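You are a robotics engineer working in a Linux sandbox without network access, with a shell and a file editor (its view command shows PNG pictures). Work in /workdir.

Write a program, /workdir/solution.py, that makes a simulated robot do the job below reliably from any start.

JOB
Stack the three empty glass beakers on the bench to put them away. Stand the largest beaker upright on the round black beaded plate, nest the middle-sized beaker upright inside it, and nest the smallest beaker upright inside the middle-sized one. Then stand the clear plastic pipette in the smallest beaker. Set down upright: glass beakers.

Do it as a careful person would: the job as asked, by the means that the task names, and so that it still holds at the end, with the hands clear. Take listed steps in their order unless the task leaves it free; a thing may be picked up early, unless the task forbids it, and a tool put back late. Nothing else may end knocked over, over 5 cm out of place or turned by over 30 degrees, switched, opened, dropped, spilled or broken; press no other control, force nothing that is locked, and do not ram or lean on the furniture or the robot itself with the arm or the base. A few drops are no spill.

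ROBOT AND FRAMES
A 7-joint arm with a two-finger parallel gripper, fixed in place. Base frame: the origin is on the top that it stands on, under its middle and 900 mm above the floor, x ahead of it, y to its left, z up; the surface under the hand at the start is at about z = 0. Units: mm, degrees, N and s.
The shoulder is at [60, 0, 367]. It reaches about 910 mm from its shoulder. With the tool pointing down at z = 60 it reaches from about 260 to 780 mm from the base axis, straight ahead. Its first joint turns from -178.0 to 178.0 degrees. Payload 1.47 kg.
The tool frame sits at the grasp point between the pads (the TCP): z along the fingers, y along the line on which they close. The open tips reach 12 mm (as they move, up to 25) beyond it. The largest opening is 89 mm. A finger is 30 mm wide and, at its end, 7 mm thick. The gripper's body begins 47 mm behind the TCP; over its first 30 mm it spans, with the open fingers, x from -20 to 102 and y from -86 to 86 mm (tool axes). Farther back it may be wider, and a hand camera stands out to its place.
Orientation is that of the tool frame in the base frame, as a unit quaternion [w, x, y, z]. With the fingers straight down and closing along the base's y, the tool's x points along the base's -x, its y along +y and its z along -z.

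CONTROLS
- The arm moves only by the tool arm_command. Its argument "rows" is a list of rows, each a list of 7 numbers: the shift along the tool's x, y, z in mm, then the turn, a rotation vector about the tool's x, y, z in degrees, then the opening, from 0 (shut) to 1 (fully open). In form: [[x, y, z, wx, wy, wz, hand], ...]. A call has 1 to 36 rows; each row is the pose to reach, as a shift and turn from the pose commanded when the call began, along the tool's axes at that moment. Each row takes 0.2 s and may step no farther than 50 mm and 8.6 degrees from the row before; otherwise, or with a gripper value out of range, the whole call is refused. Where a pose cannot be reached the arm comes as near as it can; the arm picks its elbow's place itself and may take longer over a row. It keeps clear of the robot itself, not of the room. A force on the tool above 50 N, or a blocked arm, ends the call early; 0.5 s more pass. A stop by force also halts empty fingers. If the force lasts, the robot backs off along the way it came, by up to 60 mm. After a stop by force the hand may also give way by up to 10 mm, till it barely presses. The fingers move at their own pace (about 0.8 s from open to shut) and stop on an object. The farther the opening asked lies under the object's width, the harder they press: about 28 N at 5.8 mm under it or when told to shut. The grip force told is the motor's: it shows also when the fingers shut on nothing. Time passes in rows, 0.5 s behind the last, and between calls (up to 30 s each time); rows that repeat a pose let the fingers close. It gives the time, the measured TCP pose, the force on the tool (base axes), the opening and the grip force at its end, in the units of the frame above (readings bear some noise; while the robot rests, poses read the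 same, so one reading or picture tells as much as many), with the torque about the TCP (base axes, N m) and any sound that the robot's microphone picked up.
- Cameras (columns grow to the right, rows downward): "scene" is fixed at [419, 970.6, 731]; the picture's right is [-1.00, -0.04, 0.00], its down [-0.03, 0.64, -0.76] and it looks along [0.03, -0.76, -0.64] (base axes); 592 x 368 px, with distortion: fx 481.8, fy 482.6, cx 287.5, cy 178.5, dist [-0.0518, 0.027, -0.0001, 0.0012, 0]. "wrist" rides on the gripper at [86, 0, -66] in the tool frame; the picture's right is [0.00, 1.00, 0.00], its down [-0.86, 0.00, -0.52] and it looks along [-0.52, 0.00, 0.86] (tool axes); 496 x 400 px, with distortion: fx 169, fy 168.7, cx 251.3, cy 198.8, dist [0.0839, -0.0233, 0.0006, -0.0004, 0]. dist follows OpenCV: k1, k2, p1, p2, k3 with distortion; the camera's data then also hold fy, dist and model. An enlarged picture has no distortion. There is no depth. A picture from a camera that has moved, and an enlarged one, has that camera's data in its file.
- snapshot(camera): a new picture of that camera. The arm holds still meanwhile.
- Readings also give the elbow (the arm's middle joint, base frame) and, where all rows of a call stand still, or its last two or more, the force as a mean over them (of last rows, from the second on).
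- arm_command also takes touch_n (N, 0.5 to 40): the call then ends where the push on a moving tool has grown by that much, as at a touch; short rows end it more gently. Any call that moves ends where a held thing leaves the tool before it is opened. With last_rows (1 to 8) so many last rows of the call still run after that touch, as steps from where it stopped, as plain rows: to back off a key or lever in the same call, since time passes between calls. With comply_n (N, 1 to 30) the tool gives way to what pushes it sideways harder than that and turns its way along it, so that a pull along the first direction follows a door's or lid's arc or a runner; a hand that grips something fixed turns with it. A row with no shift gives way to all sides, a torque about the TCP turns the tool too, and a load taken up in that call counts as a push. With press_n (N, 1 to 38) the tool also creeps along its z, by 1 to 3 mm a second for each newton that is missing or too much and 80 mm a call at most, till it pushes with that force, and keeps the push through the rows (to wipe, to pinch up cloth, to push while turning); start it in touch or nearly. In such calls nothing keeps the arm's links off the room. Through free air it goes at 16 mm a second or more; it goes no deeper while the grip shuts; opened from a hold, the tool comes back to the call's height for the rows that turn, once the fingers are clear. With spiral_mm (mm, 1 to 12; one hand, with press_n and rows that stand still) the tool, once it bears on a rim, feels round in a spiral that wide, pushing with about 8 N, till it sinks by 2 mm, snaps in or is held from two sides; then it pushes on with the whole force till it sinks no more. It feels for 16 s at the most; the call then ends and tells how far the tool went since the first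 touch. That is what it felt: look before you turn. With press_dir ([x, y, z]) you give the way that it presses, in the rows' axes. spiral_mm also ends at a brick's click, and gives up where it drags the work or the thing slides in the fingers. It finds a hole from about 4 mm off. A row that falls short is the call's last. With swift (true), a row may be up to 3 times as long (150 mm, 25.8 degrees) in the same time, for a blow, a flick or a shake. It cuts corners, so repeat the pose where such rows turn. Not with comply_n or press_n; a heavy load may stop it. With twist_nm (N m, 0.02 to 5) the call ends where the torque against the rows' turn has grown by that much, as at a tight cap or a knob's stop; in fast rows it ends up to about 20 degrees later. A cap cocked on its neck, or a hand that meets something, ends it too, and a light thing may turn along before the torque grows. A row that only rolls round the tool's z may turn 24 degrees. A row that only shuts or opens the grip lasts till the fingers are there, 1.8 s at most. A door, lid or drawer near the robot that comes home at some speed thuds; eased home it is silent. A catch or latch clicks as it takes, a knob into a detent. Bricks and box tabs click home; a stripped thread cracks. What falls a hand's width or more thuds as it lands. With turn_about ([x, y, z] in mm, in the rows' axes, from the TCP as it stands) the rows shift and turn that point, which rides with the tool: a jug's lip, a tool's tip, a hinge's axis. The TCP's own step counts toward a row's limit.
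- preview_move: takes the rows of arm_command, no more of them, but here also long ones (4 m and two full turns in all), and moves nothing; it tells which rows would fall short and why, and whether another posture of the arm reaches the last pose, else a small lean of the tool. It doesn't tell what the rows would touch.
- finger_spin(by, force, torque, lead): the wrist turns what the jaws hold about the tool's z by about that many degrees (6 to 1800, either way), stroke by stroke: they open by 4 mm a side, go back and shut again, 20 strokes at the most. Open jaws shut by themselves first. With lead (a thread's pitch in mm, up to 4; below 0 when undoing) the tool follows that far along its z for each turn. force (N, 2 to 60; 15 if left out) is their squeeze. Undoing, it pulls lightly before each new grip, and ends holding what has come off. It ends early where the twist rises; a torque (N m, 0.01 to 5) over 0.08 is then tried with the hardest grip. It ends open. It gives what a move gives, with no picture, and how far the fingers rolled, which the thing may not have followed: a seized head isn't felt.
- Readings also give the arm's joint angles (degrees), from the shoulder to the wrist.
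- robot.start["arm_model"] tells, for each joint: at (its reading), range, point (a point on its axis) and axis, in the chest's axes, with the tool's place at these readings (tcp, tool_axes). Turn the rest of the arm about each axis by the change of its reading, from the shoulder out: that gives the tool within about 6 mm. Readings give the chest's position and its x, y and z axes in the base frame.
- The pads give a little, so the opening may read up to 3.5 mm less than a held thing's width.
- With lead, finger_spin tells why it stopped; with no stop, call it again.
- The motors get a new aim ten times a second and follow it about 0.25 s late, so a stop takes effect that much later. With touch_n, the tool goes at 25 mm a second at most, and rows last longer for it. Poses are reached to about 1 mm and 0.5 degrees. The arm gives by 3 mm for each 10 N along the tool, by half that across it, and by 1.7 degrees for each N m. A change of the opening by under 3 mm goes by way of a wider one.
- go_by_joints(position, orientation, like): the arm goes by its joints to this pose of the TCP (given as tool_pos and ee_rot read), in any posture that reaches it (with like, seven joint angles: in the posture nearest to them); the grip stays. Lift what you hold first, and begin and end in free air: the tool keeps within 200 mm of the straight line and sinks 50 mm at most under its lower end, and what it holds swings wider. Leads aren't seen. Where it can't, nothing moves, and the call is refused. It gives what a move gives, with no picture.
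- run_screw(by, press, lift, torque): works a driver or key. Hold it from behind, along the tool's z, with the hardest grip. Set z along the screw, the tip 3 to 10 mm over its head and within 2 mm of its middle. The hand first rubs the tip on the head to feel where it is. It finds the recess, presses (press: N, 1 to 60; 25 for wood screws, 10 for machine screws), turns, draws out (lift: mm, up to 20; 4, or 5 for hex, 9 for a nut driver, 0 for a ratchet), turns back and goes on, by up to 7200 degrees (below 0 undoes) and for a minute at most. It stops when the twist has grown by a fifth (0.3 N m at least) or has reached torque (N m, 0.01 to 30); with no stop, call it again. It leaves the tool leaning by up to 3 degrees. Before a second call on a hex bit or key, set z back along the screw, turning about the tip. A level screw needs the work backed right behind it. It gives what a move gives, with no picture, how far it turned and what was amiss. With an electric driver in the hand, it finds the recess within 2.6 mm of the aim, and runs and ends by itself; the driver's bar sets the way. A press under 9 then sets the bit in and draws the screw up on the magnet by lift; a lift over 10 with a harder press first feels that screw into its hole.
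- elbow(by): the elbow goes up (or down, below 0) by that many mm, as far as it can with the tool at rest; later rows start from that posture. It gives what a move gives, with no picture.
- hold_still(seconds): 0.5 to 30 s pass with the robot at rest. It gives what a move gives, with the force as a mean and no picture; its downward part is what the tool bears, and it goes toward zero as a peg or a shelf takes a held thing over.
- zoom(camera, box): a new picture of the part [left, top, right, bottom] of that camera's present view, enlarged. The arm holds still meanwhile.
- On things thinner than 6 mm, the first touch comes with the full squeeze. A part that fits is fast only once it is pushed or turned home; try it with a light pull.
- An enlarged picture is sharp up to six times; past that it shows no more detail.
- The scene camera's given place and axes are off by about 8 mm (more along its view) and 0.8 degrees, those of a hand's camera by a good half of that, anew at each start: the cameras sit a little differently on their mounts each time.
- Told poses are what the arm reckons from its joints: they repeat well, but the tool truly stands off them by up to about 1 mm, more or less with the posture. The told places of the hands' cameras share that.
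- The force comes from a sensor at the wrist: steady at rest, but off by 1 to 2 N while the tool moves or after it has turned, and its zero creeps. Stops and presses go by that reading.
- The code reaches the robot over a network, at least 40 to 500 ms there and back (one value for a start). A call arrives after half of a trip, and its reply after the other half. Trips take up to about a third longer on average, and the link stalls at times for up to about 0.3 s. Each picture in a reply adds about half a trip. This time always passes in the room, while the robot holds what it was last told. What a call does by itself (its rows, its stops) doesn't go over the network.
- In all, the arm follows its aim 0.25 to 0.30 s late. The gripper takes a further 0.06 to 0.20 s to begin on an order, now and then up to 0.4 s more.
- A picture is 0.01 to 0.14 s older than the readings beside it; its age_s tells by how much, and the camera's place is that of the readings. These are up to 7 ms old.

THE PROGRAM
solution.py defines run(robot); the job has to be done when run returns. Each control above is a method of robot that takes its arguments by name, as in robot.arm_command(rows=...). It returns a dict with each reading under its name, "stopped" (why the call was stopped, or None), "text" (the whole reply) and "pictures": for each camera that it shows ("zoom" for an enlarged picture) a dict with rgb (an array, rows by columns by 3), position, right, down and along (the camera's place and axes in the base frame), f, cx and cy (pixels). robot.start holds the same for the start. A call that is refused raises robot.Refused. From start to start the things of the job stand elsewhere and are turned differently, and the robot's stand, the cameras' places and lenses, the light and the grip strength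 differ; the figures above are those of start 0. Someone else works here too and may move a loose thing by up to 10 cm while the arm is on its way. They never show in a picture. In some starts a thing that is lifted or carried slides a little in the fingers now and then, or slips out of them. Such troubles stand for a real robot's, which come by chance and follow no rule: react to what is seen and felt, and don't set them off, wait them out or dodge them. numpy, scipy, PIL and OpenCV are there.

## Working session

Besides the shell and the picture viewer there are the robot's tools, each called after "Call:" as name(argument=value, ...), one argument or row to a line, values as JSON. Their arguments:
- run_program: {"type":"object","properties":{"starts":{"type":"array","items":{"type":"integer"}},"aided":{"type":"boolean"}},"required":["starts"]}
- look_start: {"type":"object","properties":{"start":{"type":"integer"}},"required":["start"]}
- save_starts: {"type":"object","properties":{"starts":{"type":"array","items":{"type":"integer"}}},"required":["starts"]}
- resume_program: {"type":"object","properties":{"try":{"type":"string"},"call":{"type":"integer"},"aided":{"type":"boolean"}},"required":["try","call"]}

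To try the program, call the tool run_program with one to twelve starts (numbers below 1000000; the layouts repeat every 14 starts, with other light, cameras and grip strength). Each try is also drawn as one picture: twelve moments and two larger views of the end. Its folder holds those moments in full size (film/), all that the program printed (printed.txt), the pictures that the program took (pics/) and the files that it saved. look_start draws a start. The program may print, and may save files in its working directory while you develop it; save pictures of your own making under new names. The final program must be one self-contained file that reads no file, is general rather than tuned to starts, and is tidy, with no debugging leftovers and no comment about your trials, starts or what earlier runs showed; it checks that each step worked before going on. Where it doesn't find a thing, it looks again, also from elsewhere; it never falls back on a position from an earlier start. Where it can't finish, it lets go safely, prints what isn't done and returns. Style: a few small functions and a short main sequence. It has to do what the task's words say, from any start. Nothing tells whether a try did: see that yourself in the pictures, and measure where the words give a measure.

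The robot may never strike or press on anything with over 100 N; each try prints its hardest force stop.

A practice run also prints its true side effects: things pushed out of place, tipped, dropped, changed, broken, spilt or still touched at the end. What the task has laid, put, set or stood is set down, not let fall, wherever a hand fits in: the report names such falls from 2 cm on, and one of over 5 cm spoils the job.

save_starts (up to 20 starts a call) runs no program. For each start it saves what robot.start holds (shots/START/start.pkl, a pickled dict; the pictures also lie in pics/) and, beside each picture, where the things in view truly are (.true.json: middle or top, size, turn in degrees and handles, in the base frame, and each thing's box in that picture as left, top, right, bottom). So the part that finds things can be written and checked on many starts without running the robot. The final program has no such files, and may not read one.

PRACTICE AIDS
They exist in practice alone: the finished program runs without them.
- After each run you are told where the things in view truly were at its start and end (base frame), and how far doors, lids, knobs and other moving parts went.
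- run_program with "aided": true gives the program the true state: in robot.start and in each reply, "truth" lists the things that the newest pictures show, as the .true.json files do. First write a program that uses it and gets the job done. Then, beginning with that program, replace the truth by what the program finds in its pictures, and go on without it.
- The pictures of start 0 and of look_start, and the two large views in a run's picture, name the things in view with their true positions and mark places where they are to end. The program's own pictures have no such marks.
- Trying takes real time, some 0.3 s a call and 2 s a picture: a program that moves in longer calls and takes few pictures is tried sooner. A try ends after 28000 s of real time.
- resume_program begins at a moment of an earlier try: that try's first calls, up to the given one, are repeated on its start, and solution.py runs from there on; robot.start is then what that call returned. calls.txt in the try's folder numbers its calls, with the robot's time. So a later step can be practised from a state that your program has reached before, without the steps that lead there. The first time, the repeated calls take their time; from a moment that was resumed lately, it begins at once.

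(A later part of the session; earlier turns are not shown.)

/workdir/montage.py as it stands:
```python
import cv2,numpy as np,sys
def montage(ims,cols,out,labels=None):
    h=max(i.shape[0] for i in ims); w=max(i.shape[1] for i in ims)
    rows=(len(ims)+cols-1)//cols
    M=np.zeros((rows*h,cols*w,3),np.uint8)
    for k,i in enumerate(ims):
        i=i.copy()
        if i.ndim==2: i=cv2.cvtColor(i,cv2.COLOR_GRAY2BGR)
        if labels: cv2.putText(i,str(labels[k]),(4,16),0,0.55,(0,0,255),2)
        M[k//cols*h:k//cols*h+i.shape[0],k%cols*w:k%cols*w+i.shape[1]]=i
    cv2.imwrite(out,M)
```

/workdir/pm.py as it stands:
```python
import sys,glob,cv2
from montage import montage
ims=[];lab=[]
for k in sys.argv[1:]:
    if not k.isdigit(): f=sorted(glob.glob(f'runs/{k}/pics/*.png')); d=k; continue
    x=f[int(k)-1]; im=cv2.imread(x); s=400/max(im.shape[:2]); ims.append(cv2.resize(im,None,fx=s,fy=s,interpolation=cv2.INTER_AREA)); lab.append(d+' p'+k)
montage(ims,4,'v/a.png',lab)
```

```bash
cd /workdir; for s in 1 6; do echo == $s; grep -v "coarse" runs/013_start$s/log.txt | sed -n '12,50p' | cut -c1-175; done
```

```text
== 1
[130 c98 p49] plan yaw -45 lean 15 risk 0.0 r 496 off [0, 0, 77] 0s
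[135 c101 p49] carry ([400, 361, 164], [63, 16, -14, 132, -17, 24, 63], 69.9) 4s
[136 c103 p50]     held large [0, 0, 1] tilt 0 w 69.9
[136 c103 p50]     fine+ plate 0.88 [400.0, 361.0, 11.0] 0 truth [400, 361, 11] tilt 0 yaw 87.0 cam 253
[138 c106 p51]     held large [0, 0, 0] tilt 0 w 69.9
[138 c106 p51]     fine+ plate 1.04 [400.0, 361.0, 11.0] 0 truth [400, 361, 11] tilt 0 yaw 87.0 cam 207
[141 c108 p51]   stop arm_command stopped in row 1: the force on the tool changed by as much as was aske [] [401.0, 361.0, 84.9] [0.5, -0.3, -0.4] w 69.9
[143 c109 p51] let_go ([400.0, 361.3, 84.9], 88.8) 1s
[151 c116 p52]     fine+ large 0.90 [400.7, 361.3, 101.0] -103 truth [401, 361, 55] tilt 0 yaw -108.0 cam 368
[151 c116 p52] is_nested True 4s
[156 c119 p53]     fine middl 0.63 [773.3, 351.8, 72.0] 90 truth [773, 352, 37] tilt 0 yaw 90.0 cam 405
[156 c119 p53] is_nested False 3s
[156 c119 p53] plan None 1s
[156 c119 p53] plan yaw 0 lean 25 risk 0.6 r 795 off [0, 0, 55] 5s
[165 c124 p54]     fine+ middl 0.93 [773.0, 352.1, 72.0] 90 truth [773, 352, 37] tilt 0 yaw 90.0 cam 289
[171 c127 p55]     fine+ middl 0.94 [773.0, 352.4, 72.0] 90 truth [773, 352, 37] tilt 0 yaw 90.0 cam 221
[175 c130 p56]     fine+ middl 0.80 [772.4, 352.1, 72.0] 90 truth [773, 352, 37] tilt 0 yaw 90.0 cam 180
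[181 c133 p56] take_hold ([772.3, 352.3, 54.9], 52.7, [26, 77, 0, 48, 0, 30, 0]) 2s
[184 c135 p56] free_spot [510, -260, 0] 0s
[184 c135 p56] plan yaw 45 lean 25 risk 0.0 r 520 off [0, 0, 54] 0s
[194 c138 p56] carry ([511, -261, 84], [-29, 31, -2, 124, 68, 20, -109], 51.2) 9s
[197 c139 p56]   stop arm_command stopped in row 2: the force on the tool changed by as much as was aske [] [510.8, -260.7, 52.7] [-0.6, 0.3, 0.7] w 51.2
[198 c140 p56] let_go ([511.2, -259.7, 52.5], 74.3) 1s
[207 c147 p57]     fine+ middl 0.92 [510.9, -260.2, 72.0] 93 truth [511, -260, 37] tilt 0 yaw 89.0 cam 368
[207 c147 p57] plan yaw 0 lean -0 risk 0.0 r 521 off [0, 0, 75] 0s
[213 c150 p57]   stop arm_command stopped in row 3: the force on the tool passed its limit at 50 N (the  [] [513.1, -260.7, 292.5] [-4.3, 2.8, 1.5] w 0.0
[213 c150 p57] Setback: the arm stopped short (stopped in row 3: the force on the tool passed its limit at 50 N (the readings are from after the stop); the commanded pose is n
[215 c153 p58]     fine+ middl 0.94 [510.9, -260.2, 72.0] 93 truth [511, -260, 37] tilt 0 yaw 89.0 cam 368
[215 c153 p58] is_nested False 4s
[215 c153 p58] plan yaw 0 lean -0 risk 0.0 r 521 off [0, 0, 75] 0s
[220 c156 p58]   stop arm_command stopped in row 3: the force on the tool passed its limit at 50 N (the  [] [513.3, -260.3, 288.2] [-1.6, 0.4, -0.1] w 0.0
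[220 c156 p58] Setback: the arm stopped short (stopped in row 3: the force on the tool passed its limit at 50 N (the readings are from after the stop); the commanded pose is n
[223 c160 p59]     fine+ middl 0.93 [511.2, -260.2, 72.0] 93 truth [511, -260, 37] tilt 0 yaw 89.0 cam 368
[223 c160 p59] is_nested False 4s
[223 c160 p59] plan yaw 0 lean -0 risk 0.0 r 521 off [0, 0, 75] 0s
[227 c163 p59]   stop arm_command stopped in row 3: the force on the tool passed its limit at 50 N (the  [] [512.4, -260.3, 290.2] [-1.0, 0.2, -0.5] w 0.0
[227 c163 p59] Setback: the arm stopped short (stopped in row 3: the force on the tool passed its limit at 50 N (the readings are from after the stop); the commanded pose is n
[229 c166 p60]     fine+ middl 0.92 [511.2, -260.2, 72.0] 93 truth [511, -260, 37] tilt 0 yaw 89.0 cam 368
[229 c166 p60] is_nested False 3s
== 6
[153 c88 p43] plan yaw -45 lean 36 risk 0.0 r 413 off [0, 0, 77] 0s
[160 c91 p43] carry ([294, 340, 164], [82, 3, -21, 149, -82, 26, 126], 70.4) 6s
[162 c93 p44]     held large [1, -1, 1] tilt 0 w 70.4
[162 c93 p44]     fine+ plate 0.46 [293.9, 341.3, 11.0] 0 truth [294, 341, 11] tilt 0 yaw -86.0 cam 263
[166 c96 p45]     held large [1, -1, 0] tilt 0 w 70.4
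[166 c96 p45]     fine+ plate 0.72 [293.9, 341.3, 11.0] 0 truth [294, 341, 11] tilt 0 yaw -86.0 cam 217
[170 c98 p45]   stop arm_command stopped in row 1: the force on the tool changed by as much as was aske [] [293.9, 341.3, 84.3] [0.0, 0.0, 0.5] w 70.4
[172 c99 p45] let_go ([293.5, 341.3, 84.2], 88.3) 1s
[183 c106 p46]     fine+ large 0.96 [294.5, 341.6, 101.0] -12 truth [295, 342, 55] tilt 0 yaw -11.0 cam 364
[183 c106 p46] is_nested True 4s
[189 c109 p47]     fine middl 0.06 [855.6, 225.0, 72.0] -150 truth [426, 159, 37] tilt 0 yaw 111.0 cam 396
[194 c113 p49]     fine middl 0.46 [790.0, 237.1, 72.0] -105 truth [426, 159, 37] tilt 0 yaw 111.0 cam 396
[194 c113 p49] is_nested False 9s
[194 c113 p49] plan None 1s
[194 c113 p49] plan yaw -60 lean 65 risk 217.0 r 768 off [-9, 8, 55] 7s
[210 c118 p50]     fine+ middl 0.15 [791.8, 250.9, 72.0] -180 truth [426, 159, 37] tilt 0 yaw 111.0 cam 232
[210 c118 p50] Setback: the middle-sized beaker has been moved.
[223 c125 p51]     fine+ middl 0.20 [775.3, 237.1, 72.0] 105 truth [426, 159, 37] tilt 0 yaw 111.0 cam 395
[228 c129 p53]     fine middl 0.47 [819.0, 221.0, 72.0] 75 truth [426, 159, 37] tilt 0 yaw 111.0 cam 395
[228 c129 p53] is_nested False 9s
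[228 c129 p53] plan None 1s
[228 c129 p53] plan yaw 50 lean 65 risk 257.7 r 791 off [-5, -11, 55] 6s
[244 c134 p54]     fine+ middl 0.07 [831.9, 214.1, 72.0] -90 truth [426, 159, 37] tilt 0 yaw 111.0 cam 232
[244 c134 p54] Setback: the middle-sized beaker has been moved.
[256 c141 p55]     fine+ middl 0.17 [806.4, 226.7, 72.0] 150 truth [426, 159, 37] tilt 0 yaw 111.0 cam 395
[261 c145 p57]     fine middl 0.45 [797.6, 232.0, 72.0] -135 truth [426, 159, 37] tilt 0 yaw 111.0 cam 395
[261 c145 p57] is_nested False 8s
[261 c145 p57] plan None 0s
[261 c145 p57] plan yaw -60 lean 65 risk 312.4 r 773 off [-9, 8, 55] 6s
[276 c150 p58]     fine+ middl 0.12 [796.7, 234.4, 72.0] -165 truth [426, 159, 37] tilt 0 yaw 111.0 cam 232
[276 c150 p58] Setback: the middle-sized beaker has been moved.
[289 c157 p59]     fine+ middl 0.27 [807.5, 220.9, 72.0] 0 truth [426, 159, 37] tilt 0 yaw 111.0 cam 395
[294 c161 p61]     fine middl 0.46 [813.2, 224.4, 72.0] 75 truth [426, 159, 37] tilt 0 yaw 111.0 cam 395
[294 c161 p61] is_nested False 8s
[294 c161 p61] plan None 0s
[294 c161 p61] plan yaw 50 lean 65 risk 288.4 r 786 off [-5, -11, 55] 6s
[310 c166 p62]     fine+ middl 0.05 [817.4, 234.6, 72.0] -30 truth [426, 159, 37] tilt 0 yaw 111.0 cam 232
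[310 c166 p62] Setback: the middle-sized beaker has been moved.
[324 c173 p63]     fine+ middl 0.45 [802.7, 229.5, 72.0] -120 truth [426, 159, 37] tilt 0 yaw 111.0 cam 396
```

```bash
cd /workdir && grep -E "Setback|plan|SLID|held p|left the|tilted|in_hand|END|stop.*w 1[12]" runs/013_start10/log.txt | cut -c1-230 | tail -32
```

```text
[416 c239 p70] Setback: the pipette is askew in the hand.
[420 c240 p70] plan yaw -95 lean 30 risk 0.0 r 420 off [22, 55, 29] 0s
[429 c244 p70]   stop arm_command stopped in row 2: the force on the tool changed by as much as was aske [] [485.4, -61.0, 29.0] [0.2, 0.4, 0.6] w 11.9
[442 c252 p71] plan yaw -96 lean 30 risk 0.0 r 420 off [22, 55, 27] 0s
[473 c268 p74] plan yaw -95 lean -33 risk 0.0 r 301 off [-3, 37, 135] 0s
[481 c273 p75]     held pipet [2, 0, 2] tilt 26 w 11.9
[481 c273 p75] tilted [9, 9, 9, 9, 9, 9, 9, 8, 9, 9, 8, 7, 7, 8, 8, 8, 8, 8, 7, 6, 6, 6, 6, 6, 5] [463, 121, 192] [95, -89, -1] truth [473, 98, 195] tilt 26 yaw 164.0
[481 c273 p75] Setback: the pipette is askew in the hand.
[485 c274 p75] plan yaw -95 lean 30 risk 0.0 r 420 off [21, 55, 29] 0s
[494 c278 p75]   stop arm_command stopped in row 2: the force on the tool changed by as much as was aske [] [484.7, -60.0, 29.2] [0.0, 0.3, 0.6] w 11.9
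[508 c286 p76] plan yaw -94 lean 30 risk 0.0 r 420 off [21, 55, 27] 0s
[538 c302 p79] plan yaw -95 lean -33 risk 0.0 r 301 off [-3, 36, 135] 0s
[545 c307 p80]     held pipet [2, 0, 2] tilt 26 w 11.9
[545 c307 p80] tilted [9, 8, 7, 8, 7, 8, 8, 7, 8, 8, 7, 8, 8, 8, 9, 8, 8, 8, 8, 7, 7, 6, 5, 5, 5] [472, 92, 193] [91, -61, 3] truth [474, 97, 195] tilt 26 yaw 164.0
[545 c307 p80] Setback: the pipette is askew in the hand.
[550 c308 p80] plan yaw -95 lean 30 risk 0.0 r 420 off [21, 55, 29] 0s
[560 c312 p80]   stop arm_command stopped in row 2: the force on the tool changed by as much as was aske [] [483.6, -60.0, 29.1] [0.0, 0.3, 0.6] w 11.9
[574 c320 p81] plan yaw -95 lean 30 risk 0.0 r 419 off [21, 55, 27] 0s
[605 c336 p84] plan yaw -95 lean -33 risk 0.0 r 301 off [-2, 36, 135] 0s
[612 c341 p85]     held pipet [2, 0, 2] tilt 25 w 12.5
[612 c341 p85] tilted [8, 8, 8, 8, 9, 9, 10, 9, 9, 9, 8, 8, 8, 8, 9, 8, 9, 8, 7, 7, 6, 6, 6, 5, 5] [482, 110, 193] [94, -77, 0] truth [474, 97, 195] tilt 25 yaw 164.0
[612 c341 p85] Setback: the pipette is askew in the hand.
[616 c342 p85] plan yaw -95 lean 30 risk 0.0 r 420 off [22, 55, 29] 0s
[626 c346 p85]   stop arm_command stopped in row 2: the force on the tool changed by as much as was aske [] [484.3, -60.3, 29.1] [-0.2, 0.3, 1.0] w 11.9
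[639 c354 p86] plan yaw -96 lean 30 risk 0.0 r 419 off [22, 55, 27] 0s
[670 c370 p89] plan yaw -95 lean -33 risk 0.0 r 301 off [-3, 36, 135] 0s
[677 c375 p90]     held pipet [2, 0, 2] tilt 25 w 11.9
[677 c375 p90] tilted [10, 9, 8, 8, 8, 8, 8, 7, 8, 7, 8, 8, 8, 8, 9, 8, 8, 7, 7, 7, 6, 5, 5, 5, 5] [463, 120, 192] [35, -88, 60] truth [473, 97, 195] tilt 25 yaw 164.0
[677 c375 p90] Setback: the pipette is askew in the hand.
[682 c376 p90] plan yaw -95 lean 30 risk 0.0 r 420 off [21, 55, 29] 0s
[691 c380 p90]   stop arm_command stopped in row 2: the force on the tool changed by as much as was aske [] [483.5, -60.6, 29.1] [-0.1, 0.6, 0.8] w 11.9
[704 c388 p91] END real 725
```

```bash
cd /workdir && grep -E "coarse" runs/013_start6/log.txt | sed -n '3,12p' | cut -c1-120; grep -H -E "SLID|left the" runs/013*/log.txt | cut -c1-150; for s in 2 3 4 5 7; do echo == $s; grep -E "Setback|tilted|in_hand|free_spot|risk ([2-9]|[0-9][0-9])" runs/013_start$s/log.txt | cut -c1-210; done
```

```text
[76 c65 p38]     coarse plate 0.75 [294.9, 341.3, 11.0] 0 truth [294, 341, 11] tilt 0 yaw -86.0 cam 407
[76 c65 p38]     coarse plate 0.28 [80.4, 136.7, 11.0] 0  cam 407
[76 c65 p38]     coarse large 0.26 [556.3, 651.2, 94.0] 45 truth [558, 651, 48] tilt 0 yaw 31.0 cam 407
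[76 c65 p38]     coarse large 0.15 [778.0, 228.4, 94.0] -90  cam 407
[76 c65 p38]     coarse middl 0.28 [866.1, 223.5, 72.0] -180 truth [426, 159, 37] tilt 0 yaw 111.0 cam 407
[76 c65 p38]     coarse middl 0.27 [424.6, 158.1, 72.0] 90  cam 407
[76 c65 p38]     coarse small 0.34 [389.9, 477.9, 59.0] -90 truth [390, 477, 30] tilt 0 yaw -80.0 cam 407
[76 c65 p38]     coarse small 0.19 [878.0, 223.5, 59.0] 90  cam 407
[76 c65 p38]     coarse pipet 0.58 [241.4, 16.6, 5.0] 42 truth [242, 17, 5] tilt 88 yaw 132.0 cam 407
[76 c65 p38]     coarse pipet 0.37 [201.8, -21.1, 5.0] 42  cam 407
runs/013_start4/log.txt:[150 c103 p50]     SLID large [1, -1, 4] tilt 1 w 68.8
runs/013_start4/log.txt:[153 c106 p51]     SLID large [2, -1, 4] tilt 1 w 68.8
== 2
[103 c80 p42] Setback: the large beaker has been moved.
[199 c144 p55] free_spot [569, -108, 0] 0s
[361 c251 p74] tilted [8, 9, 9, 9, 9, 8, 9, 9, 10, 9, 8, 7, 9, 8, 9, 8, 9, 8, 8, 8, 8, 8, 8, 8, 8] [514, 109, 194] [93, -73, 1] truth [523, 101, 196] tilt 26 yaw 163.0
[361 c251 p74] Setback: the pipette is askew in the hand.
[365 c252 p74] free_spot [530, -100, 0] 0s
[417 c285 p79] tilted [13, 14, 13, 13, 12, 13, 13, 13, 13, 12, 11, 11, 10, 10, 10, 10, 10, 9, 9, 8, 7, 7, 7, 7, 7] [514, 121, 192] [87, -87, 6] truth [525, 100, 197] tilt 26 yaw 163.0
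[417 c285 p79] pipette_in_hand ([97, 7, 104], [0.79, -0.02, 0.62]) 4s
[445 c304 p82] tilted [14, 13, 12, 13, 27, 73, 67, 63, 21, 15, 17, 15, 12, 12, 10, 10, 15, 27, 31, 30, 30, 12, 11, 10] [412, 67, 87] [92, -62, -15] truth [411, 64, 88] tilt 29 yaw 151.0
== 3
[112 c80 p42] Setback: the large beaker has been moved.
[156 c107 p48] plan yaw 95 lean 25 risk 12.8 r 216 off [1, 1, 77] 0s
[216 c144 p55] free_spot [368, 342, 0] 0s
[261 c172 p59] plan yaw -70 lean -0 risk 39.1 r 218 off [0, 0, 75] 0s
[320 c209 p66] plan yaw -70 lean -0 risk 45.3 r 218 off [0, 0, 63] 0s
[387 c246 p73] plan yaw -95 lean -33 risk 17.4 r 220 off [-27, 25, 136] 0s
[394 c251 p74] tilted [16, 15, 14, 13, 14, 13, 12, 10, 9, 9, 10, 11, 10, 9, 8, 7, 7, 6, 6, 6, 5, 5, 5, 5, 5] [234, 310, 193] [116, -89, 21] truth [246, 289, 197] tilt 25 yaw -153.0
[394 c251 p74] pipette_in_hand ([109, 1, 101], [0.83, -0.02, 0.56]) 8s
[426 c270 p77] tilted [12, 10, 10, 10, 12, 11, 13, 22, 73, 66, 73, 55, 12, 11, 11, 13, 16, 17, 14, 28, 30, 29, 28, 21] [181, 185, 93] [137, -62, 12] truth [180, 187, 88] tilt 29 yaw -171.0
== 4
[263 c172 p63] plan yaw -70 lean -0 risk 3.1 r 365 off [0, 0, 61] 0s
[339 c214 p71] tilted [18, 19, 19, 19, 19, 18, 18, 20, 23, 25, 27, 28, 27, 26, 24, 23, 22, 21, 20, 19, 19, 18, 17, 17, 16] [403, 354, 190] [122, -67, 5] truth [402, 352, 197] tilt 25 yaw -163.0
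[339 c214 p71] pipette_in_hand ([107, 0, 94], [0.85, 0.03, 0.53]) 6s
[372 c233 p74] tilted [12, 14, 12, 10, 9, 11, 14, 20, 68, 67, 68, 31, 9, 9, 10, 10, 10, 12, 11, 27, 29, 27, 25, 19] [318, 260, 95] [133, -62, 15] truth [315, 262, 88] tilt 29 yaw 165.0
== 5
[171 c125 p50] free_spot [519, -244, 0] 0s
[305 c211 p65] plan yaw -156 lean 30 risk 19.8 r 270 off [43, 40, 27] 0s
[342 c232 p69] tilted [9, 10, 11, 13, 12, 12, 12, 12, 12, 12, 12, 12, 12, 11, 12, 12, 12, 12, 12, 11, 11, 10, 9, 9, 9] [460, 512, 192] [133, -83, -1] truth [466, 493, 196] tilt 26 yaw -158.0
[342 c232 p69] pipette_in_hand ([105, -10, 94], [0.85, -0.03, 0.53]) 5s
[370 c251 p72] tilted [11, 11, 9, 10, 11, 17, 17, 13, 64, 59, 65, 30, 13, 13, 14, 14, 12, 11, 12, 22, 25, 25, 23, 18] [392, 393, 95] [133, -62, 15] truth [391, 392, 88] tilt 29 yaw -150.0
== 7
[185 c135 p56] plan yaw -45 lean 0 risk 5.6 r 366 off [0, 0, 75] 0s
[254 c172 p63] free_spot [565, -126, 0] 0s
[298 c200 p67] plan yaw -45 lean -0 risk 8.6 r 366 off [0, 0, 63] 0s
[369 c242 p75] tilted [13, 13, 15, 15, 14, 14, 14, 14, 13, 13, 13, 13, 13, 12, 11, 11, 11, 11, 11, 11, 11, 12, 12, 12, 12] [562, 35, 192] [95, -83, -11] truth [551, 18, 195] tilt 25 yaw 153.0
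[369 c242 p75] pipette_in_hand ([109, 0, 95], [0.85, -0.03, 0.53]) 4s
[400 c261 p78] tilted [11, 9, 8, 13, 48, 67, 60, 68, 20, 13, 12, 9, 9, 9, 10, 11, 23, 23, 24, 21, 19, 11, 10, 10] [429, 11, 94] [84, -61, 19] truth [429, 12, 88] tilt 28 yaw 141.0
```

```bash
cd /workdir && grep -v coarse runs/013_start2/log.txt | sed -n '5,75p' | grep -E "stop|let_go|take_hold|fine.? (large|plate)|(83|75)\.0\]|held|SLID|plan" | cut -c1-190 | sed 's/arm_command stopped in//; s/the force on the tool changed by as much as was aske//'
```

```text
[87 c72 p40]     fine large 0.63 [879.1, 70.8, 94.0] 30 truth [879, 72, 48] tilt 0 yaw 32.0 cam 402
[87 c72 p40] plan yaw -30 lean 35 risk 0.2 r 822 off [0, 0, 77] 10s
[97 c77 p41]     fine+ large 0.96 [878.8, 70.8, 94.0] 30 truth [879, 72, 48] tilt 0 yaw 32.0 cam 306
[103 c80 p42]     fine+ large 0.09 [880.9, 66.9, 94.0] -135 truth [809, 53, 48] tilt 0 yaw 32.0 cam 245
[112 c87 p43]     fine+ large 0.09 [875.5, 74.1, 94.0] 135 truth [809, 53, 48] tilt 0 yaw 32.0 cam 403
[116 c91 p45]     fine large 0.64 [808.8, 52.3, 94.0] 30 truth [809, 53, 48] tilt 0 yaw 32.0 cam 403
[116 c91 p45] plan yaw 10 lean 15 risk 0.2 r 751 off [0, 0, 77] 5s
[124 c96 p46]     fine+ large 1.00 [808.8, 52.3, 94.0] 30 truth [809, 53, 48] tilt 0 yaw 32.0 cam 305
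[130 c99 p47]     fine+ large 0.87 [808.5, 52.3, 94.0] 30 truth [809, 53, 48] tilt 0 yaw 32.0 cam 233
[134 c102 p48]     fine+ large 0.76 [808.5, 52.3, 94.0] 30 truth [809, 53, 48] tilt 0 yaw 32.0 cam 190
[140 c105 p48] take_hold ([808.4, 53.0, 77.3], 69.6, [3, 67, 1, 59, 3, 40, -12]) 1s
[144 c107 p48] plan yaw 45 lean 15 risk 0.0 r 354 off [-1, 0, 77] 0s
[150 c112 p49]     held large [0, 0, 0] tilt 0 w 69.6
[150 c112 p49]     fine+ plate 0.85 [410.1, 54.4, 11.0] 0 truth [410, 55, 11] tilt 0 yaw 26.0 cam 251
[153 c115 p50]     held large [1, -1, 0] tilt 0 w 69.6
[153 c115 p50]     fine+ plate 0.99 [410.1, 54.4, 11.0] 0 truth [410, 55, 11] tilt 0 yaw 26.0 cam 206
[155 c117 p50]   stop  row 1:  [] [409.6, 54.8, 84.3] [0.3, 0.1, -0.4] w 69.6
[157 c118 p50] let_go ([409.4, 54.8, 84.3], 88.3) 1s
[164 c125 p51]     fine+ large 0.97 [410.0, 54.5, 101.0] 70 truth [410, 56, 55] tilt 0 yaw 72.0 cam 367
[170 c128 p52] plan None 2s
[170 c128 p52] plan yaw -30 lean 25 risk 0.1 r 790 off [0, 0, 55] 6s
[196 c142 p55] take_hold ([825.8, -194.8, 54.4], 52.8, [-10, 80, -4, 40, -15, 39, 44]) 1s
[199 c144 p55] plan yaw -45 lean 25 risk 0.0 r 520 off [1, 0, 54] 0s
[206 c148 p55]   stop  row 2:  [] [569.1, -109.4, 54.3] [0.3, 0.1, 0.4] w 52.8
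[208 c149 p55] let_go ([569.3, -108.7, 54.4], 74.8) 1s
[216 c156 p56] plan yaw 0 lean -0 risk 0.0 r 520 off [0, 0, 75] 0s
[236 c170 p59] take_hold ([568.9, -109.5, 75.0], 18.1, [-12, 34, 0, 116, 1, 30, -1]) 1s
[239 c172 p59] plan yaw 45 lean 0 risk 1.3 r 354 off [0, 0, 75] 0s
[245 c177 p60]     held middl [0, 0, 0] tilt 0 w 18.1
[245 c177 p60]     fine+ large 0.57 [409.7, 54.2, 101.0] 70 truth [410, 56, 55] tilt 0 yaw 72.0 cam 308
[248 c180 p61]     held middl [0, 0, 0] tilt 0 w 18.1
[248 c180 p61]     fine+ large 0.49 [409.7, 54.2, 101.0] 70 truth [410, 56, 55] tilt 0 yaw 72.0 cam 264
[255 c182 p61]   stop  row 4:  [] [409.1, 54.7, 85.3] [-0.1, 0.0, -0.2] w 18.1
[257 c183 p61] let_go ([409.1, 54.7, 85.2], 0.0) 1s
[265 c190 p62]     fine+ middl 0.55 [408.7, 53.9, 83.0] 128 truth [408, 54, 48] tilt 0 yaw 133.0 cam 368
[270 c193 p63] plan yaw 0 lean -0 risk 0.0 r 697 off [0, 0, 62] 0s
[291 c207 p66] take_hold ([753.3, -70.8, 61.9], 9.9, [-6, 68, 0, 55, 0, 57, 0]) 1s
[293 c209 p66] plan yaw 70 lean 0 risk 1.7 r 353 off [0, 0, 62] 0s
[301 c214 p67]     held small [0, -1, 0] tilt 1 w 10.4
[301 c214 p67]     fine+ large 0.65 [410.3, 54.5, 101.0] 70 truth [410, 56, 55] tilt 0 yaw 72.0 cam 295
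[304 c217 p68]     held small [1, 0, 1] tilt 1 w 10.4
[304 c217 p68]     fine+ large 0.63 [410.3, 54.5, 101.0] 70 truth [410, 56, 55] tilt 0 yaw 72.0 cam 251
[311 c219 p68]   stop  row 3:  [] [408.7, 53.9, 76.5] [0.0, 0.1, -0.1] w 9.9
[312 c220 p68] let_go ([408.7, 53.9, 76.4], 0.0) 1s
[320 c227 p69]     fine+ small 0.36 [407.7, 52.1, 75.0] -5 truth [408, 54, 45] tilt 0 yaw 66.0 cam 367
```

```bash
cd /workdir && tail -16 runs/013_start2/log.txt | cut -c1-190 | sed 's/arm_command stopped in//; s/the force on the tool changed by as much as was aske//'; grep -A8 "pipette_in_hand" runs/013_start4/log.txt | cut -c1-150;  python3 pm.py 013_start2 79 80 81 82 013_start4 71 74 013_start6 47 49
```

```text
[407 c278 p78] take_hold ([545.0, -43.2, 29.2], 12.5, [10, 44, -6, 110, -34, 44, 141]) 1s
[410 c280 p78] plan yaw -95 lean -33 risk 0.0 r 352 off [-2, 37, 135] 0s
[416 c283 p78] carry ([524, 106, 261], [-3, 8, 2, 122, 39, 59, 63], 12.5) 4s
[417 c285 p79]     held pipet [1, -1, 1] tilt 26 w 12.5
[417 c285 p79] tilted [13, 14, 13, 13, 12, 13, 13, 13, 13, 12, 11, 11, 10, 10, 10, 10, 10, 9, 9, 8, 7, 7, 7, 7, 7] [514, 121, 192] [87, -87, 6] truth [525, 100, 197] tilt 26 yaw 163.0
[417 c285 p79] pipette_in_hand ([97, 7, 104], [0.79, -0.02, 0.62]) 4s
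[422 c288 p79] carry ([416, 40, 308], [-7, -17, -1, 140, 28, 66, 65], 12.5) 5s
[423 c290 p80]     held pipet [1, 0, 1] tilt 33 w 12.5
[423 c290 p80]     fine+ large 0.76 [409.4, 55.4, 101.0] 70 truth [410, 56, 55] tilt 0 yaw 72.0 cam 329
[427 c293 p81]     held pipet [1, 0, 1] tilt 33 w 12.5
[427 c293 p81]     fine+ large 0.74 [409.4, 55.4, 101.0] 70 truth [410, 56, 55] tilt 0 yaw 72.0 cam 284
[436 c297 p81] let_go ([413.4, 80.4, 159.1], 28.4) 1s
[445 c304 p82] tilted [14, 13, 12, 13, 27, 73, 67, 63, 21, 15, 17, 15, 12, 12, 10, 10, 15, 27, 31, 30, 30, 12, 11, 10] [412, 67, 87] [92, -62, -15] truth [411, 64, 88] tilt 29 yaw 151.0
[445 c304 p82] is_standing True 12s
[445 c304 p82] The beakers are nested on the plate and the pipette stands in the smallest.
[445 c304 p82] END real 590
[339 c214 p71] pipette_in_hand ([107, 0, 94], [0.85, 0.03, 0.53]) 6s
[346 c217 p71] carry ([340, 236, 308], [26, -13, -3, 137, 32, 69, 60], 12.4) 5s
[347 c219 p72]     held pipet [1, 1, 2] tilt 27 w 12.4
[347 c219 p72]     fine+ large 0.74 [329.5, 247.4, 101.0] 19 truth [330, 247, 55] tilt 0 yaw 12.0 cam 326
[351 c222 p73]     held pipet [2, 0, 1] tilt 26 w 12.4
[351 c222 p73]     fine+ large 0.64 [329.8, 247.1, 101.0] 19 truth [330, 247, 55] tilt 0 yaw 12.0 cam 280
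[361 c226 p73] let_go ([315.6, 268.4, 159.7], 28.0) 1s
[372 c233 p74] tilted [12, 14, 12, 10, 9, 11, 14, 20, 68, 67, 68, 31, 9, 9, 10, 10, 10, 12, 11, 27, 29, 27, 25, 19] [318, 260, 95] [133, -62, 15] trut
[372 c233 p74] is_standing True 11s
```

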